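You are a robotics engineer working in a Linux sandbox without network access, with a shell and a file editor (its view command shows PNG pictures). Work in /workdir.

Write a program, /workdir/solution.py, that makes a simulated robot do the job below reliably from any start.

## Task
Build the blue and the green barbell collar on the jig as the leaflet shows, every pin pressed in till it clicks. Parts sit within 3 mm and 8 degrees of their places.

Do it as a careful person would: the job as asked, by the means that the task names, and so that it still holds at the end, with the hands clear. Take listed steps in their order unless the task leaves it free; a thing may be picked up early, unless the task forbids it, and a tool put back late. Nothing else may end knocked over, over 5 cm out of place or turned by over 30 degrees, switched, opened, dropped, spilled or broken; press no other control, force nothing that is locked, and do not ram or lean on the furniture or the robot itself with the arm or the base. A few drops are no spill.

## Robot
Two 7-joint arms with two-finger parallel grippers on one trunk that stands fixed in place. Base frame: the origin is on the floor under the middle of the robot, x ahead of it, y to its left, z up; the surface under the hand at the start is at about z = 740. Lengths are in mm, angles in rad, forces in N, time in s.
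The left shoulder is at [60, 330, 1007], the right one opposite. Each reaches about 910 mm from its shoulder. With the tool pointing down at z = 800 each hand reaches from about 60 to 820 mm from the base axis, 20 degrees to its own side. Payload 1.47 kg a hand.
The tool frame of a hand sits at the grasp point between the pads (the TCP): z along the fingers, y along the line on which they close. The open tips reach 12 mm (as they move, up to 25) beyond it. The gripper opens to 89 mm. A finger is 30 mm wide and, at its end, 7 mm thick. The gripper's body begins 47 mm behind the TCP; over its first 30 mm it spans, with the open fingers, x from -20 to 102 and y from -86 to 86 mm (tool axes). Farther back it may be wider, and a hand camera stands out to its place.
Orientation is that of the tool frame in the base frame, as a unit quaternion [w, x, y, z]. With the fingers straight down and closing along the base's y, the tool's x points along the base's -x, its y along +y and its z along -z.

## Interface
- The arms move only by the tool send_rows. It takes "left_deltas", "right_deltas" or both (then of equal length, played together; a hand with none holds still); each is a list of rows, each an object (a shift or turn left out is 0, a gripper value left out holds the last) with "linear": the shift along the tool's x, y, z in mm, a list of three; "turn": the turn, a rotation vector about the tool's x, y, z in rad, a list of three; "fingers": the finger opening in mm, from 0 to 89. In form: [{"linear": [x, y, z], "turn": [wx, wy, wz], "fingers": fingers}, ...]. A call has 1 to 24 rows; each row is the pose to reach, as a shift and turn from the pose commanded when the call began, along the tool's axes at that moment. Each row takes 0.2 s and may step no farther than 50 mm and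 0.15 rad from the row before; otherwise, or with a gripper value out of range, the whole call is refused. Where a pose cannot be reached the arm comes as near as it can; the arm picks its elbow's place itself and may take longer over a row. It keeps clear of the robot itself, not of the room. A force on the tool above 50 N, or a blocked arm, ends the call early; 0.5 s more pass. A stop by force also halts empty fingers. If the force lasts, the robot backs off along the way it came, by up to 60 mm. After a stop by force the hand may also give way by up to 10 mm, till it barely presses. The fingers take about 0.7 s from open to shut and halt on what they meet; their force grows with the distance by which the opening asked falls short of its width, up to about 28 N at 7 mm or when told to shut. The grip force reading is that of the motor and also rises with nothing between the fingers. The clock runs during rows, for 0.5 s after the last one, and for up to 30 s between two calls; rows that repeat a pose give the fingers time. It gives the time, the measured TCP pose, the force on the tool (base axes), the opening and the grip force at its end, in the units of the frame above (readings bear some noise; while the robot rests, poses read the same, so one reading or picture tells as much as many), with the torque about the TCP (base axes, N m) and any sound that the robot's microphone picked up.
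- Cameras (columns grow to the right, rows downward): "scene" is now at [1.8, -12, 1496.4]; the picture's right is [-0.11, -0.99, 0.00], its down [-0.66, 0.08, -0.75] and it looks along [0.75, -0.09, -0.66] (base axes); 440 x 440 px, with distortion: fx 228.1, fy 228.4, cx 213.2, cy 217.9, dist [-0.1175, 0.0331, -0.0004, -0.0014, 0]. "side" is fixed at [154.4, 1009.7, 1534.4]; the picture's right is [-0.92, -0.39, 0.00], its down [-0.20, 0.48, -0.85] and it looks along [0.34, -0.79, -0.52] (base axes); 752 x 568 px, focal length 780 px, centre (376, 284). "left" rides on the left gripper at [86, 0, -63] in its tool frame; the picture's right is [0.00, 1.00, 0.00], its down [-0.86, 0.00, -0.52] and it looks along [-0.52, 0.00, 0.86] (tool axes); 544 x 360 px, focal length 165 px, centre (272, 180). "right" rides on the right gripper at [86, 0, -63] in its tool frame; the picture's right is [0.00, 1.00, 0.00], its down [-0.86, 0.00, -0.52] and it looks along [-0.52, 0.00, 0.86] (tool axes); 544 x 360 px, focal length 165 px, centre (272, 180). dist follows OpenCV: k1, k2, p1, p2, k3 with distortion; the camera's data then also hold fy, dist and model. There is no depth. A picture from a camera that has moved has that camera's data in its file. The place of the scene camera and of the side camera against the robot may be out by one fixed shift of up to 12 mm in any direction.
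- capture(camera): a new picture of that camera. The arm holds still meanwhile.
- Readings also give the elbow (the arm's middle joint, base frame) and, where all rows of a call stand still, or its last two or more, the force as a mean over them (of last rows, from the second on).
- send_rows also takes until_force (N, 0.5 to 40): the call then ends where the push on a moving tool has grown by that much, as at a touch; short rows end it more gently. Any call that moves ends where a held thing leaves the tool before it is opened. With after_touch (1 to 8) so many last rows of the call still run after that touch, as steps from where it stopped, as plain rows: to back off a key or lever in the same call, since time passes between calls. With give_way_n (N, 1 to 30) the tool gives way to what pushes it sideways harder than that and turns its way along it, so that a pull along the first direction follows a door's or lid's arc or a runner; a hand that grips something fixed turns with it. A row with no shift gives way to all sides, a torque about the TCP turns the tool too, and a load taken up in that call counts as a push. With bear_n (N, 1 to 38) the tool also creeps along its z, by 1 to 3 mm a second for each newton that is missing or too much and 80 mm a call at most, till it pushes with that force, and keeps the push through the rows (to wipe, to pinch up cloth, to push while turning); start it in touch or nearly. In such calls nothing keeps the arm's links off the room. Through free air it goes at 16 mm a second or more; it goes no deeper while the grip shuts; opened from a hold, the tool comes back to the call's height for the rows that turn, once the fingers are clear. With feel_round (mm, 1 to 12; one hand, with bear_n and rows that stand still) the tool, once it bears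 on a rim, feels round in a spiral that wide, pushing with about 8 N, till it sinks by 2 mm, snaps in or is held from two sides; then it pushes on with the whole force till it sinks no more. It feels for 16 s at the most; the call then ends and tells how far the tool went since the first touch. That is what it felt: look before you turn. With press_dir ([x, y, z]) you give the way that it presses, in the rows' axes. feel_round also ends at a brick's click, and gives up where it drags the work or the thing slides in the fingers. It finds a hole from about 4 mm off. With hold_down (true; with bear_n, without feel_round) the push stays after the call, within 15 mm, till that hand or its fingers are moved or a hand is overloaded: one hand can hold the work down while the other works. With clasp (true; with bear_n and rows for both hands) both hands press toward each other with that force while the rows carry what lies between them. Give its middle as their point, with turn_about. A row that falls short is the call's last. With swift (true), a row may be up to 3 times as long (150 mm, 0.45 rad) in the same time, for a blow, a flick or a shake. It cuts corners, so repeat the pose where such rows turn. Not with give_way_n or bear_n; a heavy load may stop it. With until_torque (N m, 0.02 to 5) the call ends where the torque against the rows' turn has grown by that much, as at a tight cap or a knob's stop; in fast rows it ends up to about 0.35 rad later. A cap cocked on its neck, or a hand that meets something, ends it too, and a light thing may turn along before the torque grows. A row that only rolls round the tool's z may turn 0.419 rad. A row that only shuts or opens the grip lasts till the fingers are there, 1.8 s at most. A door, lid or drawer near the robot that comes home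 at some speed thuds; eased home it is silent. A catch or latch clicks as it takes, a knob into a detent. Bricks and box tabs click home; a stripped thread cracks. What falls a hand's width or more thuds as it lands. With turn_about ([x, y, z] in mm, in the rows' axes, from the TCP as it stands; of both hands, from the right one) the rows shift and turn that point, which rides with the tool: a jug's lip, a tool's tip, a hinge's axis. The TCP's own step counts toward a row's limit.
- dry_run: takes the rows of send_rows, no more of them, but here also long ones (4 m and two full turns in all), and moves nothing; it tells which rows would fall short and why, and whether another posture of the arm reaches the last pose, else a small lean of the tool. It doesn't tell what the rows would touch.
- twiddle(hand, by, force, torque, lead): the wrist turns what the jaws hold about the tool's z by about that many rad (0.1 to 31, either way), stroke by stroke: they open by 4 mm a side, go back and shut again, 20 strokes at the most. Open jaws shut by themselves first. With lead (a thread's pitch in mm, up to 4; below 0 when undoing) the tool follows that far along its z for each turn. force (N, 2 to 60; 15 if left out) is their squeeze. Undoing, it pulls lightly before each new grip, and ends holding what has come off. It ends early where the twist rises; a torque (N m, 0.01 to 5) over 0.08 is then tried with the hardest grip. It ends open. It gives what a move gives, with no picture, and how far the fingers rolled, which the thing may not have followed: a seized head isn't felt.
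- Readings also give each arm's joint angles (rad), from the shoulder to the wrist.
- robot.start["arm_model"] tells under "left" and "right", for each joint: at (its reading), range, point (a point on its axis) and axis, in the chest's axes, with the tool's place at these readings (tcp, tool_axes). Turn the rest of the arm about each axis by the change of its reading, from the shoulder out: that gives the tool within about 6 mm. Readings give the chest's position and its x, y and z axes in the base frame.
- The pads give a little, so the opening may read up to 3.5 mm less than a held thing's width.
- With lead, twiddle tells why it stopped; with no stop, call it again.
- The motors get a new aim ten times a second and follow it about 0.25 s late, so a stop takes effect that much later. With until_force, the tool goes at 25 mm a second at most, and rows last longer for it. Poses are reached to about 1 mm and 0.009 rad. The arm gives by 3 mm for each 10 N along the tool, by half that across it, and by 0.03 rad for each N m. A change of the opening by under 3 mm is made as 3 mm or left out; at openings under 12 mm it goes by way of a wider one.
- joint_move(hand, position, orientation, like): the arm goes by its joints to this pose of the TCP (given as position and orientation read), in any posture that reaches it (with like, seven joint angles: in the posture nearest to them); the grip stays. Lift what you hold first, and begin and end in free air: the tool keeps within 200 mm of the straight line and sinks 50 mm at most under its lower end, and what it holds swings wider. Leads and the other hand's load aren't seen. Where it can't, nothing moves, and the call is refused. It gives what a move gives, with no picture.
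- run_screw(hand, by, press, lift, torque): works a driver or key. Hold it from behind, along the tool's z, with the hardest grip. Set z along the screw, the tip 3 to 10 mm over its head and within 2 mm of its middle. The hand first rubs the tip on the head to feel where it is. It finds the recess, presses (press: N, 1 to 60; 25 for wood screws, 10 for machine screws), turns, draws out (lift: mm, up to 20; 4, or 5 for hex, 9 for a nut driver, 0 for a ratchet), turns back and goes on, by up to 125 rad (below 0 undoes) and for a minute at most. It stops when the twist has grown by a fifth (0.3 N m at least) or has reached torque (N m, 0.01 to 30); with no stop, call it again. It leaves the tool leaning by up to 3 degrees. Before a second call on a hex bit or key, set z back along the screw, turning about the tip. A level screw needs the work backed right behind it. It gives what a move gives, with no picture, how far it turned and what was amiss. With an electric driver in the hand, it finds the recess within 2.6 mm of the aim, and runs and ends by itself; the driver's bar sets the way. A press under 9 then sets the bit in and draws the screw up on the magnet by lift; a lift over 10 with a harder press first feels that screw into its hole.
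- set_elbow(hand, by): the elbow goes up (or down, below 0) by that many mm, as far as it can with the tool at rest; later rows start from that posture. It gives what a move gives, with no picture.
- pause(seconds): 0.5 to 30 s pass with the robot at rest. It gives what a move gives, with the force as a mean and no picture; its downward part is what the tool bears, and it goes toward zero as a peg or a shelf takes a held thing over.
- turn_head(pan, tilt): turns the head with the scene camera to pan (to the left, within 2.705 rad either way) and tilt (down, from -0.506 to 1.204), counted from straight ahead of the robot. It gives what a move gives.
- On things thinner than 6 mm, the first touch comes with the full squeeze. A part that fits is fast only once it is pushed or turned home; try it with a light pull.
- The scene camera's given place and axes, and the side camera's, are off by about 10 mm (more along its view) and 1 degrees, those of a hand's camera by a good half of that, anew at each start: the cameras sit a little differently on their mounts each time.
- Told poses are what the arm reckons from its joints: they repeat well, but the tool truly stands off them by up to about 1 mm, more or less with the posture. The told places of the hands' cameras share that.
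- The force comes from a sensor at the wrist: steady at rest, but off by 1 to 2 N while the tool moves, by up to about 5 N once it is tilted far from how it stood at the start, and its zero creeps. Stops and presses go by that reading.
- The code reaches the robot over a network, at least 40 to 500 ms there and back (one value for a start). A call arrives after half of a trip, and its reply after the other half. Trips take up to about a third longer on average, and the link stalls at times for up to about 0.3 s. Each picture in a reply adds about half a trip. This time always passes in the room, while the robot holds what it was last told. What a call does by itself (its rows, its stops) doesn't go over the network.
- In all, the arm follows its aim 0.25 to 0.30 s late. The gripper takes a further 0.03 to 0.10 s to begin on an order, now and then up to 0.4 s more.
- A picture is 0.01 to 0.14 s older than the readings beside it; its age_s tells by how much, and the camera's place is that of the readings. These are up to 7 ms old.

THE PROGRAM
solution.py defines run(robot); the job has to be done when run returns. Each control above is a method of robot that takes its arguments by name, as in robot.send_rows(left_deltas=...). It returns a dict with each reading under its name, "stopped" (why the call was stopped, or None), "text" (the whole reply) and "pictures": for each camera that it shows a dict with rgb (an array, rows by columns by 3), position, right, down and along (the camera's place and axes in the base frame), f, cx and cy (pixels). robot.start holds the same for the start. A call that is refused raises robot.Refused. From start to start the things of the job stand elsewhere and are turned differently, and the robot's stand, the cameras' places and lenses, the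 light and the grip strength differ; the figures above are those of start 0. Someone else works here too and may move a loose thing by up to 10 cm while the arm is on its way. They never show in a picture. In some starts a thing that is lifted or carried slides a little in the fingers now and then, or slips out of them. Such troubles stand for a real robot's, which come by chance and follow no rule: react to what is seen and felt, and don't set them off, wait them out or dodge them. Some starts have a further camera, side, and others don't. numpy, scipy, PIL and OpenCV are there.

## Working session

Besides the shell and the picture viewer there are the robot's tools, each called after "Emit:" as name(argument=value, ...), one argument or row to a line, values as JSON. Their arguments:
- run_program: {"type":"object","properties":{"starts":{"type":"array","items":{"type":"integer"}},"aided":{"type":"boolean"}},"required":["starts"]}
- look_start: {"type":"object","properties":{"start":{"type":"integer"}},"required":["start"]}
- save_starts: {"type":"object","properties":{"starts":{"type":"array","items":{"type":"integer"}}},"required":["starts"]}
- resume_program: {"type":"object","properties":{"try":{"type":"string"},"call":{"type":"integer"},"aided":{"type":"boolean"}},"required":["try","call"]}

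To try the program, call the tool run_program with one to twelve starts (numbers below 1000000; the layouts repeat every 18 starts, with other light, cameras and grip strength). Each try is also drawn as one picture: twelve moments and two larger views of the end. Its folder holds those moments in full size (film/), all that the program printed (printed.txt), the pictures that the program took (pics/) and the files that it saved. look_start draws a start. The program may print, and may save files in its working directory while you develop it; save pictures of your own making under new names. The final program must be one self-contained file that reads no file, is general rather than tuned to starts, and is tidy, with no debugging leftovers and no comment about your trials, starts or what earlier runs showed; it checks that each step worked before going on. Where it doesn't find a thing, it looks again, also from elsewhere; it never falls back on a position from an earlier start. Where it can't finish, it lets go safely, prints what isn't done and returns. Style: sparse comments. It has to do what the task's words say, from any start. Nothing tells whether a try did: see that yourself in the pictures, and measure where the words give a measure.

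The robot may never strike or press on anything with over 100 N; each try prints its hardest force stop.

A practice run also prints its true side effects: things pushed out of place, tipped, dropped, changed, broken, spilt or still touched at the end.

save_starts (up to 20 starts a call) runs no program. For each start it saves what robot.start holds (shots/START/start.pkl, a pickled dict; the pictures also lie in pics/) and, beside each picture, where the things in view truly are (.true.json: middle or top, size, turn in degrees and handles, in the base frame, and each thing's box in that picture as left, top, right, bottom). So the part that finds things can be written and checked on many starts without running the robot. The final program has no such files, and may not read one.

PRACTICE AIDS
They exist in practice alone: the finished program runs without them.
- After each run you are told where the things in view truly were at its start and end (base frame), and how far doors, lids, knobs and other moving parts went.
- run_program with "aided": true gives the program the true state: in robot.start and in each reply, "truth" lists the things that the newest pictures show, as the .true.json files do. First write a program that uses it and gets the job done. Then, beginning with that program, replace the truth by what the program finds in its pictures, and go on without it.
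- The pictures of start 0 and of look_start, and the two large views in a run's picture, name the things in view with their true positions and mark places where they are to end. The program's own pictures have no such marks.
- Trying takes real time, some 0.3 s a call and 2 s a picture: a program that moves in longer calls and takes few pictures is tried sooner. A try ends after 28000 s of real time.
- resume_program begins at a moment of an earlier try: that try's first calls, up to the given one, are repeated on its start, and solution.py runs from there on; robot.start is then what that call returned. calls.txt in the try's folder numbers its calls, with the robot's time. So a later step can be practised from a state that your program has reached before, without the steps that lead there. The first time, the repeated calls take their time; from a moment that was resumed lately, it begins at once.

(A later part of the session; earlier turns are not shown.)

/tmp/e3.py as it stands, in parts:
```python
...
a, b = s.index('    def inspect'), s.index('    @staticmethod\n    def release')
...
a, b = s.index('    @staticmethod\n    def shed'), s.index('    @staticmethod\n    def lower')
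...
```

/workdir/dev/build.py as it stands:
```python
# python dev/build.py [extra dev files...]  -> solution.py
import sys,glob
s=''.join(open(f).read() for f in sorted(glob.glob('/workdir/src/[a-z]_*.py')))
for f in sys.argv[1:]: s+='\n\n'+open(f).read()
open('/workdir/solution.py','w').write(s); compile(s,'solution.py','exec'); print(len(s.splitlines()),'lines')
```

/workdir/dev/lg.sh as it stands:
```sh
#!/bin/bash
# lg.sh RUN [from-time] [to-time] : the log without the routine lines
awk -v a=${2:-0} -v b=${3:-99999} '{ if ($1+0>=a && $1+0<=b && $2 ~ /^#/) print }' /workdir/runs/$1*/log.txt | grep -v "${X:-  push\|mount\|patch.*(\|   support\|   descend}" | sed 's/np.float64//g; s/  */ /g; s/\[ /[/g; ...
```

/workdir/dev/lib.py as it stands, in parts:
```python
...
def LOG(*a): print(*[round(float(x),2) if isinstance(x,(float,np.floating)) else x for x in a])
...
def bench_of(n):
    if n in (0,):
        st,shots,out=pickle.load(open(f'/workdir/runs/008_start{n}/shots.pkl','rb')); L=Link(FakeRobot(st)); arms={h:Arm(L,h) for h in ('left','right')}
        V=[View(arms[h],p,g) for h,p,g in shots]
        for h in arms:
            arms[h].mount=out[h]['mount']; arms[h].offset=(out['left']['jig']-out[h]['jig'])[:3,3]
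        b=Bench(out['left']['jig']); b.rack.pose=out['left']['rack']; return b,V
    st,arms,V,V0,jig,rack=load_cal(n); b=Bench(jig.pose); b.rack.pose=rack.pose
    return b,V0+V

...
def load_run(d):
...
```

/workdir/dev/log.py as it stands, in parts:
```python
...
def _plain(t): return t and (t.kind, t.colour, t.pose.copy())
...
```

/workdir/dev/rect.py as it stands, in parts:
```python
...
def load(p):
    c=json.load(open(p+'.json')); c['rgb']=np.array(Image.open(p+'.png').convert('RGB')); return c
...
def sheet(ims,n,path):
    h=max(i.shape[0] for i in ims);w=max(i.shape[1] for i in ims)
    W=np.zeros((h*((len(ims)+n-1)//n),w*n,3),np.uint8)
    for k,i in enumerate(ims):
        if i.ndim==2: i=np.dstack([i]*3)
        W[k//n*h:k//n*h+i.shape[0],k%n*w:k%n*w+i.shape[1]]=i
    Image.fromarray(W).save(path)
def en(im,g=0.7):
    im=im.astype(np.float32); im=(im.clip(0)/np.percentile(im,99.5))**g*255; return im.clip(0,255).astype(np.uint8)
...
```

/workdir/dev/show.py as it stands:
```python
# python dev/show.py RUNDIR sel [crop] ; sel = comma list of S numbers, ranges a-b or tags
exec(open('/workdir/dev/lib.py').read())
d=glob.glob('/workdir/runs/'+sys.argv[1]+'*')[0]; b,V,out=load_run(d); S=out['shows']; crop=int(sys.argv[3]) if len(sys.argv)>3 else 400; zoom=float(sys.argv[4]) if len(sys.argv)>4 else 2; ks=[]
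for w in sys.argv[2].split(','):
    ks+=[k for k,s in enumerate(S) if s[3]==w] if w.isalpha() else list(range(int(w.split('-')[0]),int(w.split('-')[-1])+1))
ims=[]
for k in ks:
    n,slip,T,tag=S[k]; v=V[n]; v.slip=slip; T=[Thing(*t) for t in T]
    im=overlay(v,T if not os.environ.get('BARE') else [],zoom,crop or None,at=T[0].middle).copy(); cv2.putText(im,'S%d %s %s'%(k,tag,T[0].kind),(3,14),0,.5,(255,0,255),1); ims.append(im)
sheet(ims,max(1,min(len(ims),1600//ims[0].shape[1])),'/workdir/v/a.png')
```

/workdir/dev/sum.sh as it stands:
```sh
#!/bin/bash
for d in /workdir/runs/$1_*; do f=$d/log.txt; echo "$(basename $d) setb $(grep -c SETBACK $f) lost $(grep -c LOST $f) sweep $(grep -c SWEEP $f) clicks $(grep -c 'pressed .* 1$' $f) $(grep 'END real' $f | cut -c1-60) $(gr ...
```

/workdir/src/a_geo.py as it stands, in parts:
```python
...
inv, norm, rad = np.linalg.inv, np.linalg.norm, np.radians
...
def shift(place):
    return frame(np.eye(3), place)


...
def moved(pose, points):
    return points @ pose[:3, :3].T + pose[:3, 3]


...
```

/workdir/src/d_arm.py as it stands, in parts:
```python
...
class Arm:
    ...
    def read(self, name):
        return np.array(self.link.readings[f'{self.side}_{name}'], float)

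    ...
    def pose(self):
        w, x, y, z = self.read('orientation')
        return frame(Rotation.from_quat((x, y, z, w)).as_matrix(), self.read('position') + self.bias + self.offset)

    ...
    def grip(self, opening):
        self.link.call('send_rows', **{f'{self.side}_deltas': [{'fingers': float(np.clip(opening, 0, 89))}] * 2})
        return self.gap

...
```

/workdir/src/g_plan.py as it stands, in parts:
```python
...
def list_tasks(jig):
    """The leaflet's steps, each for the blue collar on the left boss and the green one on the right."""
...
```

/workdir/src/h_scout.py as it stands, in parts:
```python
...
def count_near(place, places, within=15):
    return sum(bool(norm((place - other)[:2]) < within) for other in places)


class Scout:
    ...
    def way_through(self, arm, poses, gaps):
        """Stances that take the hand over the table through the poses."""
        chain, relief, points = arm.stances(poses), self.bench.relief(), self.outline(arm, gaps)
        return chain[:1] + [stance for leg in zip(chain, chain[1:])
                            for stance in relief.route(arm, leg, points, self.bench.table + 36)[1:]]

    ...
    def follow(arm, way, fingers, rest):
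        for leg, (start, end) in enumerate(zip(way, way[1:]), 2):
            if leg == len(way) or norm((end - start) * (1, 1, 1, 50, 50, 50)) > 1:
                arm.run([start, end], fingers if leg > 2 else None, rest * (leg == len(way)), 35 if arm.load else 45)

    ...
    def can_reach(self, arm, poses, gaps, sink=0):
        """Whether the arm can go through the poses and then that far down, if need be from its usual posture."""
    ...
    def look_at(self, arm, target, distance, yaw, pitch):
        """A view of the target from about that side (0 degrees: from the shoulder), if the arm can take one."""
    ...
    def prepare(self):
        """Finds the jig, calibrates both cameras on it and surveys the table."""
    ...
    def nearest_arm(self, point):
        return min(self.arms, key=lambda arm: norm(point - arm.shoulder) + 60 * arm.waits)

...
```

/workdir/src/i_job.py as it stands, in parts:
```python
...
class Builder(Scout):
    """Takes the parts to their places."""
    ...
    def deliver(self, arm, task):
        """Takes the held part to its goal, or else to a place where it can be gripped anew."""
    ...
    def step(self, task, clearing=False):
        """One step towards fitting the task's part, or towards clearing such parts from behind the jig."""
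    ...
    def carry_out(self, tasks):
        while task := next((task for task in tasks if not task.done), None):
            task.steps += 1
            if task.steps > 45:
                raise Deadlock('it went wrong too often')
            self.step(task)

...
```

View /workdir/v/a.png

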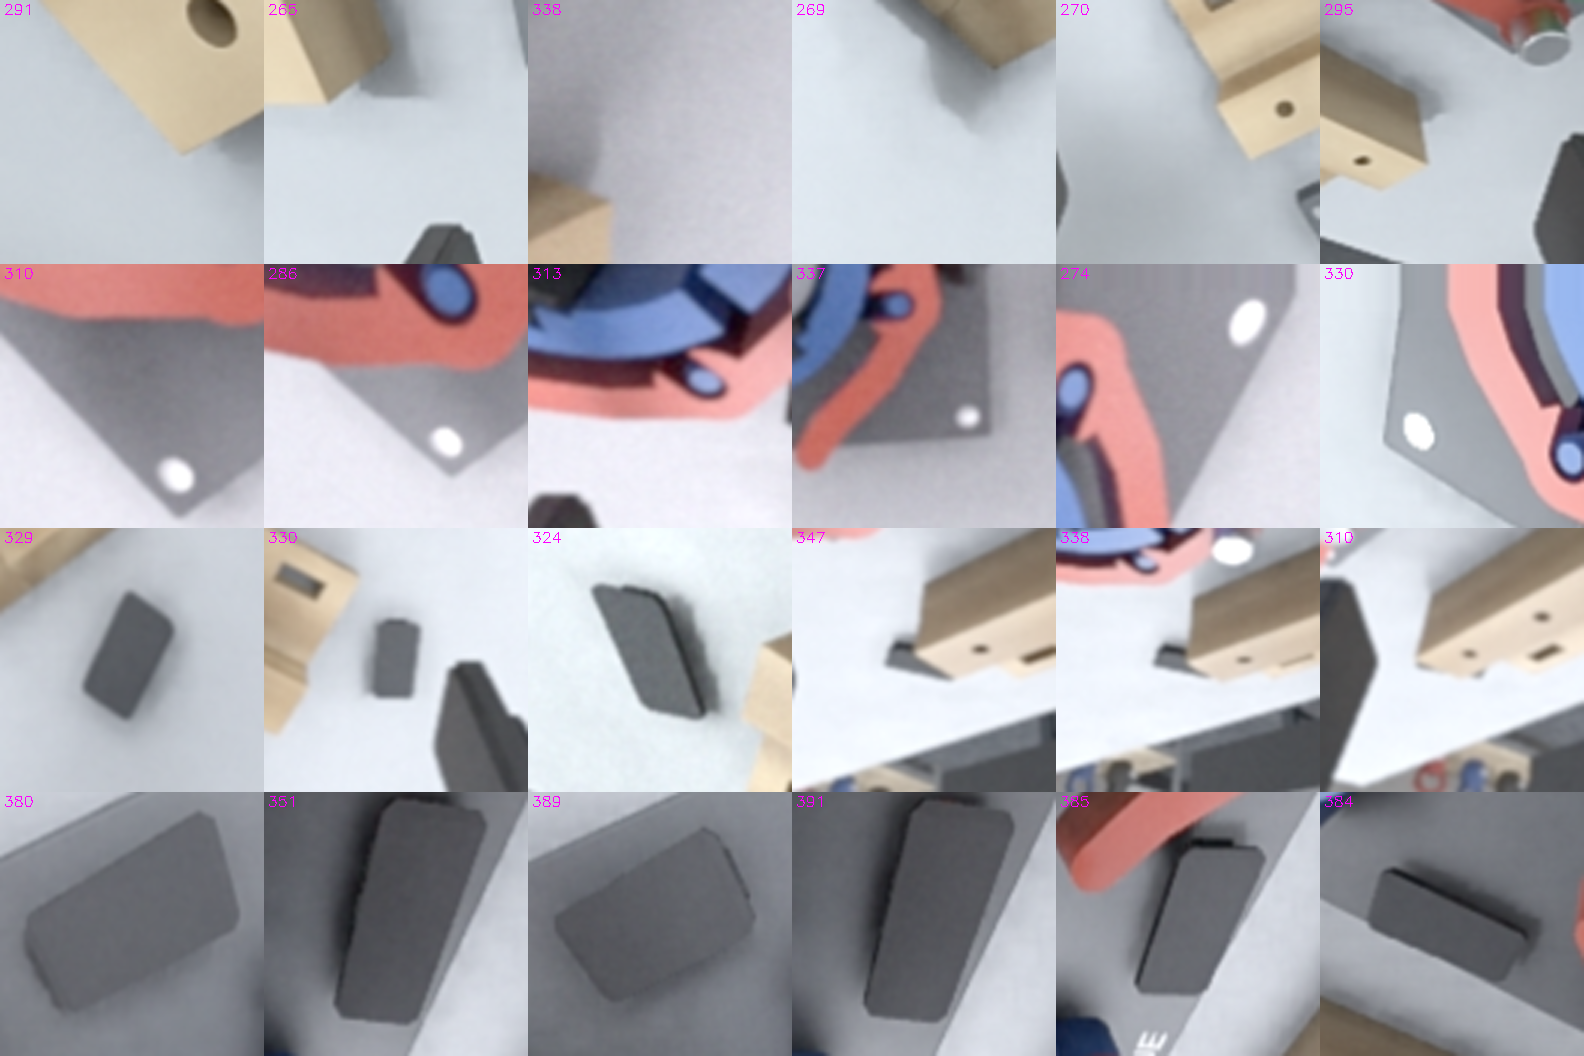

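```bash
cd /workdir && cat > dev/pads.py <<'E'
# data set: builds the jaws, then drops pads along their way and records views of them (aided)
_data = []
def _truth(r): return [t for t in r.get('truth', []) if 'pad' in t['name']]
def _build(self):
    self.prepare(); self.tasks = list_tasks(self.bench.jig); b = self.bench; rng = np.random.default_rng(int(abs(b.jig.pose[:3, 3].sum()) * 1000))
    self.carry_out(self.tasks[:8]); known = []
    for task in [self.tasks[14 + k] for k in rng.permutation(6)]:
        for _ in range(4):
            self.step(task)
            if any(a.load for a in self.arms): break
        else: continue
        arm = [a for a in self.arms if a.load][0]
        try:
            plan = self.planner.deliver(arm, 0); pose = shift(task.hover * Z) @ plan.goal @ inv(arm.held)
            self.can_reach(arm, [pose], [arm.gap]); way = self.way_through(arm, [pose], [arm.gap]); share = rng.uniform(0, .85)
            self.follow(arm, way[:2] + [way[1] + (way[-2] - way[1]) * share], None, 0)
        except Setback as e: LOG('setback', e)
        last = arm.pose[:3, 3]; arm.grip(arm.width + 22); arm.load = None; arm.grip(0)
        eye = self.nearest_arm(last)
        far = [view for yaw in (50, 180, 300) for view in self.look_at(eye, np.r_[last[:2], b.table], 230, yaw, 0)]
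        T = _truth(self.link.robot.capture(camera='scene')) + _truth(self.link.robot.capture(camera=eye.side)); self.link.count += 2
        racked = [t.middle for t in b.loose if t.kind == 'pad']
        new = [t for t in T if not count_near(np.array(t['centre']), known + racked, 4)]
        LOG('DROP', round(share, 2), moved(inv(b.jig.pose), last), [moved(inv(b.jig.pose), np.array(t['centre'], float)) for t in new])
        if not new: continue
        t = min(new, key=lambda t: norm((t['centre'] - last)[:2])); c = np.array(t['centre'], float); spot = c + np.r_[rng.normal(0, 5, 2), 0]
        known = [np.array(x['centre'], float) for x in T]; eye = self.nearest_arm(spot)
        near = [view for yaw in (50, 170, 290) for view in self.look_at(eye, spot, 120, yaw, -12)]
        _data.append(dict(last=last, far=[v.number for v in far], near=[v.number for v in near], truth=t, all=T, spot=spot, loose=[_plain(x) for x in b.loose], fitted=[_plain(x) for x in b.fitted]))
        pickle.dump(_data, open('pads.pkl', 'wb'))
Builder.build = _build
E
python dev/build.py dev/log.py dev/pads.py; python - <<'E'
import json,glob
print([t for t in json.load(open(glob.glob('/workdir/shots/3/pics/*left*.true.json')[0]))['things'] if 'pad' in t['name']][:1])
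E
for s in 25 26; do W=130 dev/lg.sh 022_start$s | grep -B1 -A6 "INJECT pin" | grep "INJECT\|LOST" | tail -2; done; python dev/show.py 022_start25 lost 300 1 >/dev/null; python - <<'E'
exec(open('/workdir/dev/lib.py').read())
ims=[]
for r in ('022_start25','022_start26'):
    d='/workdir/runs/'+r; b,V,out=load_run(d); S=out['shows']; import re
    L=open(d+'/log.txt').read(); L=L[:L.index('SKIP pin')]; k=int(re.findall(r'LOST pin .* S(\d+)',L)[-1]); n=S[k][0]; print(r,k,n)
    for j in range(n+1,n+4): ims.append(en(V[j].image))
sheet(ims,3,'/workdir/v/a.png')
E
```

```text
2399 lines
[{'name': 'rubber pad', 'centre': [387.0, 112.0, 760.0], 'size': [8.0, 20.0, 40.0], 'yaw': 0.0, 'tilt': 0, 'foot_top_z': [740.0, 780.0], 'box': [209, 118, 223, 125]}]
1796 #1254 INJECT pin of the green catch jaw 0.18 [163.1 -75.8 102.6]
1799 #1257 LOST pin [598.9 -166. 852.9] 0.0 S92
1756 #1035 INJECT pin of the green catch jaw 0.68 [-51.5 -23.9 96.1]
1760 #1038 LOST pin [550.8 -51.9 846.] 0.0 S68
022_start25 92 152
022_start26 68 120
```

View /workdir/v/a.png

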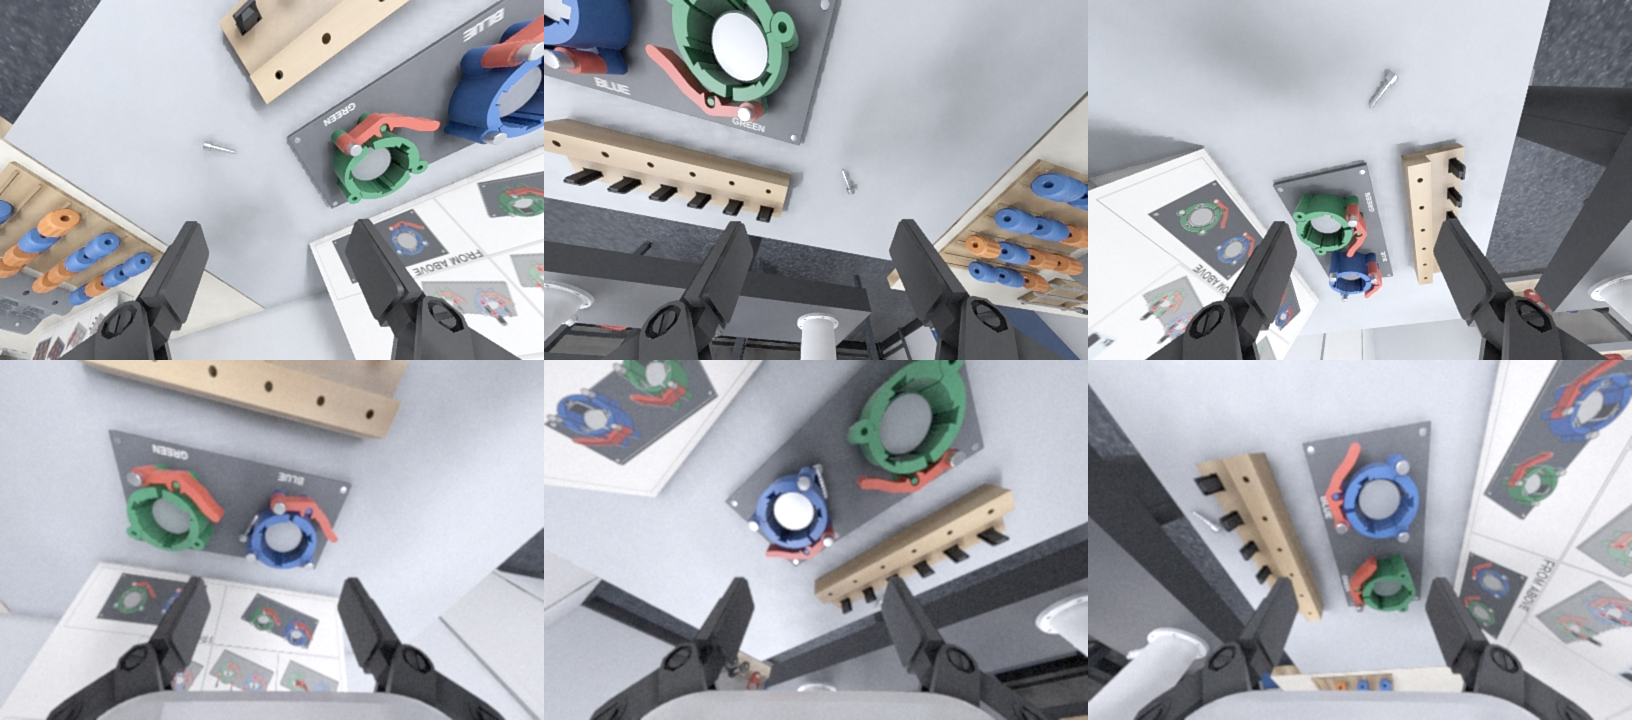

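Emit:
run_program(
  starts=[18,19,21,23,24,26,28,30,31,34],
  aided=true,
)

```text
start 18: the program ran to its end; ended at 1014 s after 740 calls; force stops 0; side effects: none; picture: runs/025_start18/film.png
truly, at the start (base frame, mm): hinge jaw middle [818.0, 207.0, 760.0], turned 21.0 degrees; catch jaw middle [693.0, 207.0, 760.0], turned -18.0 degrees; lever jaw middle [698.0, 326.0, 760.0], turned 49.0 degrees; locking lever middle [558.0, 187.0, 750.0], turned -180.0 degrees; rubber pad middle [487.0, 112.0, 760.0], turned 0.0 degrees; rubber pad middle [487.0, 66.0, 760.0], turned 0.0 degrees; rubber pad middle [487.0, 20.0, 760.0], turned 0.0 degrees; hinge jaw middle [642.0, -250.0, 760.0], turned -105.0 degrees; catch jaw middle [804.0, -348.0, 760.0], turned 36.0 degrees; lever jaw middle [535.0, -384.0, 760.0], turned 61.0 degrees; locking lever middle [452.0, -265.0, 750.0], turned -88.0 degrees; rubber pad middle [487.0, -26.0, 760.0], turned 0.0 degrees; rubber pad middle [487.0, -72.0, 760.0], turned 0.0 degrees; rubber pad middle [487.0, -118.0, 760.0], turned 0.0 degrees; hinge pin middle [819.0, 336.0, 745.0], turned -69.0 degrees; hinge pin middle [441.0, -53.0, 745.0], turned 131.0 degrees
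truly, at the end (base frame, mm): hinge jaw middle [701.0, 68.0, 770.0], turned -90.0 degrees; catch jaw middle [663.0, 91.0, 770.0], turned -90.0 degrees; lever jaw middle [662.0, 44.0, 770.0], turned -90.0 degrees; locking lever middle [639.0, 85.0, 780.0], turned -91.0 degrees; rubber pad middle [620.0, 112.0, 754.0], turned 21.0 degrees; rubber pad middle [513.0, 98.0, 763.0], turned -1.0 degrees; rubber pad middle [503.0, 42.0, 760.0], turned 0.0 degrees; hinge jaw middle [701.0, -73.0, 770.0], turned -90.0 degrees; catch jaw middle [663.0, -49.0, 770.0], turned -90.0 degrees; lever jaw middle [663.0, -96.0, 770.0], turned -90.0 degrees; locking lever middle [640.0, -55.0, 780.0], turned -90.0 degrees; rubber pad middle [602.0, -50.0, 755.0], turned 0.0 degrees; rubber pad middle [516.0, -72.0, 776.0], turned -2.0 degrees; rubber pad middle [489.0, -118.0, 760.0], turned -174.0 degrees; hinge pin middle [819.0, 336.0, 745.0], turned -69.0 degrees; hinge pin middle [441.0, -53.0, 745.0], turned 131.0 degrees

start 19: the program ran to its end; ended at 942 s after 719 calls; force stops 0; side effects: none; picture: runs/025_start19/film.png
truly, at the start (base frame, mm): hinge jaw middle [715.0, 119.0, 760.0], turned 76.0 degrees; catch jaw middle [623.0, 103.0, 760.0], turned -127.0 degrees; lever jaw middle [492.0, 144.0, 760.0], turned -30.0 degrees; locking lever middle [541.0, 250.0, 750.0], turned 0.0 degrees; rubber pad middle [487.0, 12.0, 760.0], turned 0.0 degrees; rubber pad middle [487.0, -34.0, 760.0], turned 0.0 degrees; rubber pad middle [487.0, -80.0, 760.0], turned 0.0 degrees; hinge jaw middle [565.0, -367.0, 760.0], turned -144.0 degrees; catch jaw middle [795.0, -462.0, 760.0], turned -147.0 degrees; lever jaw middle [750.0, -347.0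, 760.0], turned 55.0 degrees; locking lever middle [615.0, -461.0, 750.0], turned -177.0 degrees; rubber pad middle [487.0, -126.0, 760.0], turned 0.0 degrees; rubber pad middle [487.0, -172.0, 760.0], turned 0.0 degrees; rubber pad middle [487.0, -218.0, 760.0], turned 0.0 degrees; hinge pin middle [670.0, -260.0, 745.0], turned 40.0 degrees; hinge pin middle [687.0, 244.0, 745.0], turned 78.0 degrees
truly, at the end (base frame, mm): hinge jaw middle [701.0, -33.0, 770.0], turned -90.0 degrees; catch jaw middle [663.0, -9.0, 770.0], turned -90.0 degrees; lever jaw middle [663.0, -56.0, 770.0], turned -90.0 degrees; locking lever middle [640.0, -15.0, 780.0], turned -90.0 degrees; rubber pad middle [506.0, 76.0, 744.0], turned -37.0 degrees; rubber pad middle [485.0, -32.0, 760.0], turned -4.0 degrees; rubber pad middle [587.0, -68.0, 760.0], turned -67.0 degrees; hinge jaw middle [701.0, -173.0, 770.0], turned -90.0 degrees; catch jaw middle [663.0, -150.0, 770.0], turned -90.0 degrees; lever jaw middle [663.0, -196.0, 770.0], turned -90.0 degrees; locking lever middle [639.0, -156.0, 780.0], turned -90.0 degrees; rubber pad middle [507.0, -70.0, 760.0], turned 80.0 degrees; rubber pad middle [576.0, -177.0, 744.0], turned 143.0 degrees; rubber pad middle [477.0, -202.0, 760.0], turned -175.0 degrees; hinge pin middle [670.0, -260.0, 745.0], turned 40.0 degrees; hinge pin middle [687.0, 244.0, 745.0], turned 78.0 degrees

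start 21: the program ran to its end; ended at 1030 s after 774 calls; force stops 0; side effects: none; picture: runs/025_start21/film.png
truly, at the start (base frame, mm): hinge jaw middle [653.0, 56.0, 760.0], turned 76.0 degrees; catch jaw middle [528.0, 224.0, 760.0], turned 1.0 degrees; lever jaw middle [631.0, 309.0, 760.0], turned 67.0 degrees; locking lever middle [631.0, 188.0, 750.0], turned -91.0 degrees; rubber pad middle [387.0, 112.0, 760.0], turned 0.0 degrees; rubber pad middle [387.0, 66.0, 760.0], turned 0.0 degrees; rubber pad middle [387.0, 20.0, 760.0], turned 0.0 degrees; hinge jaw middle [385.0, -173.0, 760.0], turned 167.0 degrees; catch jaw middle [575.0, -188.0, 760.0], turned 60.0 degrees; lever jaw middle [588.0, -325.0, 760.0], turned 36.0 degrees; locking lever middle [424.0, -365.0, 750.0], turned 88.0 degrees; rubber pad middle [387.0, -26.0, 760.0], turned 0.0 degrees; rubber pad middle [387.0, -72.0, 760.0], turned 0.0 degrees; rubber pad middle [387.0, -118.0, 760.0], turned 0.0 degrees; hinge pin middle [474.0, 86.0, 745.0], turned -70.0 degrees; hinge pin middle [443.0, 250.0, 745.0], turned -4.0 degrees
truly, at the end (base frame, mm): hinge jaw middle [601.0, 68.0, 770.0], turned -90.0 degrees; catch jaw middle [563.0, 91.0, 770.0], turned -90.0 degrees; lever jaw middle [562.0, 44.0, 770.0], turned -90.0 degrees; locking lever middle [540.0, 85.0, 780.0], turned -91.0 degrees; rubber pad middle [396.0, 111.0, 776.0], turned -11.0 degrees; rubber pad middle [466.0, 67.0, 760.0], turned 0.0 degrees; rubber pad middle [411.0, 20.0, 772.0], turned 0.0 degrees; hinge jaw middle [601.0, -72.0, 770.0], turned -90.0 degrees; catch jaw middle [563.0, -49.0, 770.0], turned -90.0 degrees; lever jaw middle [562.0, -96.0, 770.0], turned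 -90.0 degrees; locking lever middle [539.0, -55.0, 780.0], turned -90.0 degrees; rubber pad middle [534.0, -42.0, 809.0], turned 156.0 degrees; rubber pad middle [516.0, -47.0, 757.0], turned -17.0 degrees; rubber pad middle [491.0, -136.0, 748.0], turned 2.0 degrees; hinge pin middle [474.0, 86.0, 745.0], turned -70.0 degrees; hinge pin middle [443.0, 250.0, 745.0], turned -4.0 degrees

start 23: the program ran to its end; ended at 1037 s after 747 calls; force stops 0; side effects: none; picture: runs/025_start23/film.png
truly, at the start (base frame, mm): hinge jaw middle [441.0, 163.0, 760.0], turned 56.0 degrees; catch jaw middle [711.0, 250.0, 760.0], turned 18.0 degrees; lever jaw middle [572.0, 273.0, 760.0], turned 124.0 degrees; locking lever middle [583.0, 184.0, 750.0], turned -5.0 degrees; rubber pad middle [437.0, 12.0, 760.0], turned 0.0 degrees; rubber pad middle [437.0, -34.0, 760.0], turned 0.0 degrees; rubber pad middle [437.0, -80.0, 760.0], turned 0.0 degrees; hinge jaw middle [705.0, -443.0, 760.0], turned 8.0 degrees; catch jaw middle [614.0, -281.0, 760.0], turned -160.0 degrees; lever jaw middle [419.0, -459.0, 760.0], turned -157.0 degrees; locking lever middle [389.0, -324.0, 750.0], turned -42.0 degrees; rubber pad middle [437.0, -126.0, 760.0], turned 0.0 degrees; rubber pad middle [437.0, -172.0, 760.0], turned 0.0 degrees; rubber pad middle [437.0, -218.0, 760.0], turned 0.0 degrees; hinge pin middle [477.0, -283.0, 745.0], turned -15.0 degrees; hinge pin middle [376.0, 14.0, 745.0], turned -179.0 degrees
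truly, at the end (base frame, mm): hinge jaw middle [651.0, -33.0, 770.0], turned -90.0 degrees; catch jaw middle [613.0, -9.0, 770.0], turned -90.0 degrees; lever jaw middle [612.0, -56.0, 770.0], turned -89.0 degrees; locking lever middle [589.0, -15.0, 780.0], turned -90.0 degrees; rubber pad middle [550.0, -1.0, 770.0], turned -156.0 degrees; rubber pad middle [507.0, -35.0, 760.0], turned 2.0 degrees; rubber pad middle [392.0, -55.0, 744.0], turned -79.0 degrees; hinge jaw middle [651.0, -173.0, 770.0], turned -90.0 degrees; catch jaw middle [613.0, -149.0, 770.0], turned -90.0 degrees; lever jaw middle [613.0, -196.0, 770.0], turned -89.0 degrees; locking lever middle [589.0, -155.0, 780.0], turned -89.0 degrees; rubber pad middle [512.0, -165.0, 747.0], turned 5.0 degrees; rubber pad middle [539.0, -175.0, 751.0], turned -180.0 degrees; rubber pad middle [545.0, -221.0, 753.0], turned 0.0 degrees; hinge pin middle [477.0, -283.0, 745.0], turned -15.0 degrees; hinge pin middle [376.0, 14.0, 745.0], turned -179.0 degrees

start 24: the program ran to its end; ended at 1628 s after 1098 calls; force stops 0; side effects: none; picture: runs/025_start24/film.png
truly, at the start (base frame, mm): hinge jaw middle [622.0, 275.0, 760.0], turned 44.0 degrees; catch jaw middle [422.0, 205.0, 760.0], turned 83.0 degrees; lever jaw middle [554.0, 175.0, 760.0], turned 67.0 degrees; locking lever middle [332.0, -63.0, 750.0], turned -72.0 degrees; rubber pad middle [387.0, 12.0, 760.0], turned 0.0 degrees; rubber pad middle [387.0, -34.0, 760.0], turned 0.0 degrees; rubber pad middle [387.0, -80.0, 760.0], turned 0.0 degrees; hinge jaw middle [685.0, -412.0, 760.0], turned -114.0 degrees; catch jaw middle [613.0, -303.0, 760.0], turned 103.0 degrees; lever jaw middle [591.0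, -454.0, 760.0], turned -48.0 degrees; locking lever middle [473.0, -344.0, 750.0], turned 79.0 degrees; rubber pad middle [387.0, -126.0, 760.0], turned 0.0 degrees; rubber pad middle [387.0, -172.0, 760.0], turned 0.0 degrees; rubber pad middle [387.0, -218.0, 760.0], turned 0.0 degrees; hinge pin middle [525.0, 248.0, 745.0], turned -8.0 degrees; hinge pin middle [591.0, 106.0, 745.0], turned 68.0 degrees
truly, at the end (base frame, mm): hinge jaw middle [601.0, -33.0, 770.0], turned -90.0 degrees; catch jaw middle [562.0, -10.0, 770.0], turned -90.0 degrees; lever jaw middle [562.0, -56.0, 770.0], turned -90.0 degrees; locking lever middle [535.0, -16.0, 780.0], turned -93.0 degrees; rubber pad middle [387.0, 12.0, 760.0], turned 0.0 degrees; rubber pad middle [387.0, -34.0, 760.0], turned 0.0 degrees; rubber pad middle [387.0, -80.0, 760.0], turned 0.0 degrees; hinge jaw middle [601.0, -172.0, 770.0], turned -90.0 degrees; catch jaw middle [562.0, -149.0, 770.0], turned -90.0 degrees; lever jaw middle [563.0, -196.0, 770.0], turned -90.0 degrees; locking lever middle [513.0, -358.0, 750.0], turned 0.0 degrees; rubber pad middle [387.0, -126.0, 760.0], turned 0.0 degrees; rubber pad middle [387.0, -172.0, 760.0], turned 0.0 degrees; rubber pad middle [387.0, -218.0, 760.0], turned 0.0 degrees; hinge pin middle [525.0, 248.0, 745.0], turned -8.0 degrees; hinge pin middle [591.0, 106.0, 745.0], turned 68.0 degrees
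Stopped: it went wrong too often. Not done: lever of the blue collar, lever of the green c

start 26: the program ran to its end; ended at 1301 s after 771 calls; force stops 0; side effects: none; picture: runs/025_start26/film.png
truly, at the start (base frame, mm): hinge jaw middle [673.0, 180.0, 760.0], turned -46.0 degrees; catch jaw middle [580.0, 103.0, 760.0], turned 27.0 degrees; lever jaw middle [554.0, 219.0, 760.0], turned -69.0 degrees; locking lever middle [448.0, 133.0, 750.0], turned 132.0 degrees; rubber pad middle [387.0, 12.0, 760.0], turned 0.0 degrees; rubber pad middle [387.0, -34.0, 760.0], turned 0.0 degrees; rubber pad middle [387.0, -80.0, 760.0], turned 0.0 degrees; hinge jaw middle [505.0, -299.0, 760.0], turned 52.0 degrees; catch jaw middle [355.0, -435.0, 760.0], turned -7.0 degrees; lever jaw middle [433.0, -421.0, 760.0], turned 164.0 degrees; locking lever middle [370.0, -299.0, 750.0], turned -33.0 degrees; rubber pad middle [387.0, -126.0, 760.0], turned 0.0 degrees; rubber pad middle [387.0, -172.0, 760.0], turned 0.0 degrees; rubber pad middle [387.0, -218.0, 760.0], turned 0.0 degrees; hinge pin middle [493.0, 38.0, 745.0], turned -101.0 degrees; hinge pin middle [665.0, -172.0, 745.0], turned 57.0 degrees
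truly, at the end (base frame, mm): hinge jaw middle [601.0, -33.0, 770.0], turned -90.0 degrees; catch jaw middle [563.0, -9.0, 770.0], turned -90.0 degrees; lever jaw middle [562.0, -56.0, 770.0], turned -90.0 degrees; locking lever middle [540.0, -15.0, 780.0], turned -90.0 degrees; rubber pad middle [321.0, 65.0, 744.0], turned -135.0 degrees; rubber pad middle [585.0, -53.0, 790.0], turned -76.0 degrees; rubber pad middle [462.0, -107.0, 747.0], turned 162.0 degrees; hinge jaw middle [601.0, -172.0, 770.0], turned -90.0 degrees; catch jaw middle [563.0, -149.0, 770.0], turned -89.0 degrees; lever jaw middle [562.0, -196.0, 770.0], turned -89.0 degrees; locking lever middle [540.0, -155.0, 780.0], turned -90.0 degrees; rubber pad middle [364.0, -145.0, 755.0], turned 0.0 degrees; rubber pad middle [368.0, -168.0, 757.0], turned -180.0 degrees; rubber pad middle [468.0, -255.0, 744.0], turned 166.0 degrees; hinge pin middle [493.0, 38.0, 745.0], turned -101.0 degrees; hinge pin middle [665.0, -172.0, 745.0], turned 57.0 degrees

start 28: the program ran to its end; ended at 1049 s after 738 calls; force stops 0; side effects: none; picture: runs/025_start28/film.png
truly, at the start (base frame, mm): hinge jaw middle [371.0, 240.0, 760.0], turned -50.0 degrees; catch jaw middle [516.0, 94.0, 760.0], turned 176.0 degrees; lever jaw middle [547.0, 254.0, 760.0], turned -9.0 degrees; locking lever middle [640.0, 161.0, 750.0], turned -1.0 degrees; rubber pad middle [387.0, 12.0, 760.0], turned 0.0 degrees; rubber pad middle [387.0, -34.0, 760.0], turned 0.0 degrees; rubber pad middle [387.0, -80.0, 760.0], turned 0.0 degrees; hinge jaw middle [698.0, -397.0, 760.0], turned 8.0 degrees; catch jaw middle [585.0, -405.0, 760.0], turned 35.0 degrees; lever jaw middle [418.0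, -339.0, 760.0], turned 72.0 degrees; locking lever middle [481.0, -464.0, 750.0], turned 136.0 degrees; rubber pad middle [387.0, -126.0, 760.0], turned 0.0 degrees; rubber pad middle [387.0, -172.0, 760.0], turned 0.0 degrees; rubber pad middle [387.0, -218.0, 760.0], turned 0.0 degrees; hinge pin middle [458.0, 268.0, 745.0], turned -174.0 degrees; hinge pin middle [476.0, -246.0, 745.0], turned 151.0 degrees
truly, at the end (base frame, mm): hinge jaw middle [601.0, -32.0, 770.0], turned -90.0 degrees; catch jaw middle [563.0, -9.0, 770.0], turned -90.0 degrees; lever jaw middle [562.0, -57.0, 770.0], turned -90.0 degrees; locking lever middle [540.0, -15.0, 780.0], turned -91.0 degrees; rubber pad middle [468.0, 4.0, 760.0], turned -112.0 degrees; rubber pad middle [472.0, -68.0, 744.0], turned -3.0 degrees; rubber pad middle [411.0, -50.0, 763.0], turned -9.0 degrees; hinge jaw middle [601.0, -173.0, 770.0], turned -90.0 degrees; catch jaw middle [563.0, -149.0, 770.0], turned -90.0 degrees; lever jaw middle [563.0, -196.0, 770.0], turned -90.0 degrees; locking lever middle [540.0, -155.0, 780.0], turned -90.0 degrees; rubber pad middle [402.0, -96.0, 760.0], turned 8.0 degrees; rubber pad middle [561.0, -173.0, 790.0], turned 1.0 degrees; rubber pad middle [439.0, -213.0, 795.0], turned -35.0 degrees; hinge pin middle [458.0, 268.0, 745.0], turned -174.0 degrees; hinge pin middle [476.0, -246.0, 745.0], turned 151.0 degrees

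start 30: the program ran to its end; ended at 1070 s after 726 calls; force stops 0; side effects: none; picture: runs/025_start30/film.png
truly, at the start (base frame, mm): hinge jaw middle [631.0, 265.0, 760.0], turned 77.0 degrees; catch jaw middle [461.0, 391.0, 760.0], turned -151.0 degrees; lever jaw middle [706.0, 426.0, 760.0], turned -63.0 degrees; locking lever middle [374.0, 308.0, 750.0], turned 108.0 degrees; rubber pad middle [387.0, 162.0, 760.0], turned 0.0 degrees; rubber pad middle [387.0, 116.0, 760.0], turned 0.0 degrees; rubber pad middle [387.0, 70.0, 760.0], turned 0.0 degrees; hinge jaw middle [586.0, -238.0, 760.0], turned 172.0 degrees; catch jaw middle [384.0, -167.0, 760.0], turned -171.0 degrees; lever jaw middle [625.0, -329.0, 760.0], turned 138.0 degrees; locking lever middle [444.0, -283.0, 750.0], turned 145.0 degrees; rubber pad middle [387.0, 24.0, 760.0], turned 0.0 degrees; rubber pad middle [387.0, -22.0, 760.0], turned 0.0 degrees; rubber pad middle [387.0, -68.0, 760.0], turned 0.0 degrees; hinge pin middle [469.0, -30.0, 745.0], turned 129.0 degrees; hinge pin middle [460.0, -162.0, 745.0], turned -147.0 degrees
truly, at the end (base frame, mm): hinge jaw middle [601.0, 117.0, 770.0], turned -90.0 degrees; catch jaw middle [563.0, 141.0, 770.0], turned -90.0 degrees; lever jaw middle [563.0, 94.0, 770.0], turned -90.0 degrees; locking lever middle [539.0, 135.0, 780.0], turned -90.0 degrees; rubber pad middle [517.0, 148.0, 770.0], turned 157.0 degrees; rubber pad middle [570.0, 111.0, 774.0], turned -100.0 degrees; rubber pad middle [475.0, 66.0, 744.0], turned 98.0 degrees; hinge jaw middle [601.0, -23.0, 770.0], turned -90.0 degrees; catch jaw middle [563.0, 1.0, 770.0], turned -90.0 degrees; lever jaw middle [562.0, -47.0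, 770.0], turned -90.0 degrees; locking lever middle [540.0, -5.0, 780.0], turned -90.0 degrees; rubber pad middle [470.0, 47.0, 750.0], turned -74.0 degrees; rubber pad middle [560.0, -23.0, 790.0], turned -1.0 degrees; rubber pad middle [424.0, -64.0, 795.0], turned -23.0 degrees; hinge pin middle [469.0, -30.0, 745.0], turned 129.0 degrees; hinge pin middle [460.0, -162.0, 745.0], turned -147.0 degrees

start 31: the program ran to its end; ended at 1047 s after 769 calls; force stops 0; side effects: none; picture: runs/025_start31/film.png
truly, at the start (base frame, mm): hinge jaw middle [511.0, 63.0, 760.0], turned -122.0 degrees; catch jaw middle [374.0, 186.0, 760.0], turned 110.0 degrees; lever jaw middle [663.0, 211.0, 760.0], turned 56.0 degrees; locking lever middle [382.0, 52.0, 750.0], turned 175.0 degrees; rubber pad middle [337.0, -38.0, 760.0], turned 0.0 degrees; rubber pad middle [337.0, -84.0, 760.0], turned 0.0 degrees; rubber pad middle [337.0, -130.0, 760.0], turned 0.0 degrees; hinge jaw middle [627.0, -502.0, 760.0], turned 5.0 degrees; catch jaw middle [508.0, -366.0, 760.0], turned 118.0 degrees; lever jaw middle [471.0, -480.0, 760.0], turned 21.0 degrees; locking lever middle [375.0, -483.0, 750.0], turned 58.0 degrees; rubber pad middle [337.0, -176.0, 760.0], turned 0.0 degrees; rubber pad middle [337.0, -222.0, 760.0], turned 0.0 degrees; rubber pad middle [337.0, -268.0, 760.0], turned 0.0 degrees; hinge pin middle [588.0, 5.0, 745.0], turned 25.0 degrees; hinge pin middle [319.0, -388.0, 745.0], turned -1.0 degrees
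truly, at the end (base frame, mm): hinge jaw middle [551.0, -83.0, 770.0], turned -90.0 degrees; catch jaw middle [513.0, -60.0, 770.0], turned -90.0 degrees; lever jaw middle [512.0, -107.0, 770.0], turned -91.0 degrees; locking lever middle [490.0, -65.0, 780.0], turned -90.0 degrees; rubber pad middle [298.0, -51.0, 744.0], turned -180.0 degrees; rubber pad middle [483.0, -166.0, 754.0], turned 121.0 degrees; rubber pad middle [455.0, -119.0, 754.0], turned 6.0 degrees; hinge jaw middle [551.0, -223.0, 770.0], turned -90.0 degrees; catch jaw middle [513.0, -199.0, 770.0], turned -90.0 degrees; lever jaw middle [513.0, -246.0, 770.0], turned -89.0 degrees; locking lever middle [490.0, -207.0, 780.0], turned -102.0 degrees; rubber pad middle [305.0, -147.0, 744.0], turned 159.0 degrees; rubber pad middle [463.0, -223.0, 770.0], turned 0.0 degrees; rubber pad middle [424.0, -275.0, 744.0], turned -98.0 degrees; hinge pin middle [588.0, 5.0, 745.0], turned 25.0 degrees; hinge pin middle [319.0, -388.0, 745.0], turned -1.0 degrees

start 34: the program ran to its end; ended at 1639 s after 923 calls; force stops 0; side effects: none; picture: runs/025_start34/film.png
truly, at the start (base frame, mm): hinge jaw middle [377.0, 259.0, 760.0], turned -53.0 degrees; catch jaw middle [680.0, 252.0, 760.0], turned 78.0 degrees; lever jaw middle [433.0, 377.0, 760.0], turned 74.0 degrees; locking lever middle [574.0, 286.0, 750.0], turned 47.0 degrees; rubber pad middle [387.0, 112.0, 760.0], turned 0.0 degrees; rubber pad middle [387.0, 66.0, 760.0], turned 0.0 degrees; rubber pad middle [387.0, 20.0, 760.0], turned 0.0 degrees; hinge jaw middle [470.0, -377.0, 760.0], turned -125.0 degrees; catch jaw middle [371.0, -326.0, 760.0], turned 85.0 degrees; lever jaw middle [622.0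, -285.0, 760.0], turned -112.0 degrees; locking lever middle [499.0, -230.0, 750.0], turned -20.0 degrees; rubber pad middle [387.0, -26.0, 760.0], turned 0.0 degrees; rubber pad middle [387.0, -72.0, 760.0], turned 0.0 degrees; rubber pad middle [387.0, -118.0, 760.0], turned 0.0 degrees; hinge pin middle [403.0, -185.0, 745.0], turned 20.0 degrees; hinge pin middle [329.0, 167.0, 745.0], turned -175.0 degrees
truly, at the end (base frame, mm): hinge jaw middle [601.0, 68.0, 770.0], turned -90.0 degrees; catch jaw middle [563.0, 91.0, 770.0], turned -90.0 degrees; lever jaw middle [563.0, 44.0, 770.0], turned -90.0 degrees; locking lever middle [539.0, 86.0, 780.0], turned -86.0 degrees; rubber pad middle [440.0, 240.0, 744.0], turned 151.0 degrees; rubber pad middle [477.0, 93.0, 751.0], turned 42.0 degrees; rubber pad middle [495.0, 26.0, 754.0], turned 0.0 degrees; hinge jaw middle [601.0, -73.0, 770.0], turned -90.0 degrees; catch jaw middle [563.0, -49.0, 770.0], turned -89.0 degrees; lever jaw middle [563.0, -96.0, 770.0], turned -90.0 degrees; locking lever middle [540.0, -55.0, 780.0], turned -90.0 degrees; rubber pad middle [480.0, -40.0, 749.0], turned -180.0 degrees; rubber pad middle [496.0, -79.0, 754.0], turned 0.0 degrees; rubber pad middle [485.0, -107.0, 760.0], turned -64.0 degrees; hinge pin middle [403.0, -185.0, 745.0], turned 20.0 degrees; hinge pin middle [329.0, 167.0, 745.0], turned -175.0 degrees
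```

```bash
cd /workdir; dev/sum.sh 025 | cut -c1-120; W=140 dev/lg.sh 025_start24 | awk '/TASK 6/{p=1} p' | grep -v "patch\|worth\|dry" | head -60
```

```text
025_start18 setb 0 lost 0 sweep 0 clicks 0 1014 #740 END real 784.96 rss 350 
025_start19 setb 1 lost 0 sweep 0 clicks 0  942 #719 END real 747.4 rss 348 
025_start21 setb 1 lost 0 sweep 0 clicks 0 1030 #774 END real 839.94 rss 350 
025_start23 setb 1 lost 0 sweep 0 clicks 0 1037 #747 END real 811.95 rss 350 
025_start24 setb 29 lost 0 sweep 0 clicks 0 1628 #1098 END real 1422.12 rss 349 1609 #1085 PRINT Stopped: it went wrong 
025_start26 setb 2 lost 0 sweep 0 clicks 0 1300 #771 END real 1001.62 rss 346 
025_start28 setb 0 lost 0 sweep 0 clicks 0 1049 #738 END real 810.98 rss 351 
025_start30 setb 0 lost 0 sweep 0 clicks 0 1070 #726 END real 826.01 rss 350 
025_start31 setb 3 lost 0 sweep 0 clicks 0 1047 #769 END real 898.04 rss 352 
025_start34 setb 2 lost 2 sweep 0 clicks 0 1639 #923 END real 1211.04 rss 350 
 518 #376 TASK 6 lever of the blue collar real 455 rss 349
 526 #381 PLAN lever of the blue collar left 2.4 True opening 25.1 lean 8.0 8.0
 533 #385 relocate lever 0.8 366 [327.1 -65.7 750.] S19
 544 #393 grip lever gap 9.3 width 9.1 miss [0.3 0. 0.] [0.2 -0.3 0.3]
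 544 #394 deliver left 0.35 True None [574.8 -33.2 769.6]
 550 #400 inspect lever [-0.5 0.4 1.5] held 0.77 338 1 [-0. 0.3 0.7] [0.1 0.5 -0.2] S20
 562 #410 seat 1.29 [0.4 0.9 1.3] [-2.2 -1. 0.1]
 566 #414 placed 0.71 365 4.18 [-1.1 -0.8 0.6] [-0.6 0.1 -3.9] S21
 566 #414 SETBACK it does not sit right
 582 #426 clump [538.2 -6.5 769.3] 19419.73
 582 #426 clump [525.1 -52.5 779.8] 3336.72
 582 #426 resting -0.16 [536.1 -4.5 762.2] [0.6 0.8 0.] S22
 582 #426 leaning 0.0 [548.4 6.9 790.1] [-1. 0.1 -0.1] S23
 582 #426 leaning -0.07 [517.2 -22.1 763.5] [0.4 -0.9 -0.4] S24
 618 #439 clump [527.3 -25.1 775.7] 14608.21
 618 #439 clump [553.3 21.5 773.2] 2163.08
 618 #439 resting 0.4 [533.2 -16. 778.5] [-0. -0. 1.] S25
 618 #439 leaning 0.42 [533. -15.7 778.7] [-0. -0. 1.] S26
 618 #439 leaning 0.42 [533. -15.7 778.7] [-0. -0. 1.] S27
 652 #452 clump [529.4 -24.2 775.1] 16643.26
 652 #452 clump [555.8 20.1 773.1] 1664.01
 652 #452 resting 0.4 [533.3 -16.3 778.9] [-0. -0. 1.] S28
 652 #452 leaning 0.41 [533.3 -16.2 779.2] [-0. -0. 1.] S29
 652 #452 leaning 0.42 [533.3 -16.2 779.1] [-0. -0. 1.] S30
 688 #465 clump [521.4 -35.4 768.3] 23876.79
 688 #465 clump [551.9 12. 769.2] 5482.26
 688 #465 resting -0.14 [536.4 -7.7 764.] [0.6 0.8 0.] S31
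 688 #465 leaning 0.1 [556.3 10.6 791.3] [-1. 0.2 -0.1] S32
 688 #465 leaning 0.0 [543.4 9.2 767.9] [0.3 -0.9 -0.3] S33
 713 #471 PLAN lever of the blue collar right 3.57 True opening 25.1 lean 8.0 8.0
 718 #475 relocate lever 0.9 332 [477.5 -345.2 750.] S34
 728 #483 grip lever gap 9.3 width 9.1 miss [0.2 0.4 -0.8] [0.3 -0.5 0.7]
 729 #484 deliver right 1.71 True None [574.8 -33.2 769.6]
 740 #491 inspect lever [-0.1 0.3 0.7] held 0.82 311 1 [0.2 -0.2 0.5] [0. 0.2 0.3] S35
 746 #496 SETBACK it met something on the way down
 748 #497 deliver right 3.7 True None [574.8 -33.2 769.6]
 752 #502 inspect lever [-0.3 0.4 0.8] held 0.85 300 1 [-0.2 0.2 0.7] [0.3 4.2 -0.8] S36
 758 #507 SETBACK it met something on the way down
 760 #508 deliver right 6.72 True None [574.8 -33.2 769.6]
 765 #513 inspect lever [-0.2 0.5 0.9] held 0.85 299 1 [-0.2 -0. 0.7] [0. 4.3 0.1] S37
 771 #518 SETBACK it met something on the way down
 773 #519 deliver right 9.08 False None [531.8 -322.5 740.3]
 780 #525 put down [-0.4 -0.2 1.] [0. 0. 1.] S38
 797 #537 collar hinge jaw of the blue collar 0.86 1.04 [0.1 0.5 0.8] [-0.1 -0.1 -0.1]
 797 #537 collar catch jaw of the blue collar 0.86 1.24 [-0.3 -0. 1.] [0.2 -0.2 0.1]
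 797 #537 collar lever jaw of the blue collar 0.8 1.39 [-0.3 0.3 1.1] [0. 0.2 0.6]
 797 #537 S39
 806 #545 collar hinge jaw of the green collar 0.85 0.73 [0.1 0.3 0.5] [-0.2 -0.2 -0.]
 806 #545 collar catch jaw of the green collar 0.92 1.22 [-0.5 -0.2 1.] [-0. -0.3 0.2]
 806 #545 collar lever jaw of the green collar 0.86 1.08 [-0.2 0.2 1.] [-0.1 -0.1 0.3]
 806 #545 S40
 806 #547 PLAN lever of the blue collar right 3.76 True opening 25.1 lean 8.0 8.0
 814 #551 relocate lever 0.95 350 [513.1 -362.5 750.] S41
 823 #558 grip lever gap 8.7 width 9.1 miss [-0.2 -0.3 0.4] [0.8 -0.2 1.2]
 824 #559 deliver right 1.21 True None [574.8 -33.2 769.6]
 831 #565 inspect lever [0.3 0.2 0.5] held 0.86 311 1 [-0.2 -0. 0.4] [-0.1 0.2 -0.5] S42
 837 #570 SETBACK it met something on the way down
 840 #571 deliver right 3.73 True None [574.8 -33.2 769.6]
 843 #576 inspect lever [0.2 0.3 0.5] held 0.87 305 1 [-0.2 -0. 0.7] [0. 4.9 0.] S43
 850 #581 SETBACK it met something on the way down
```

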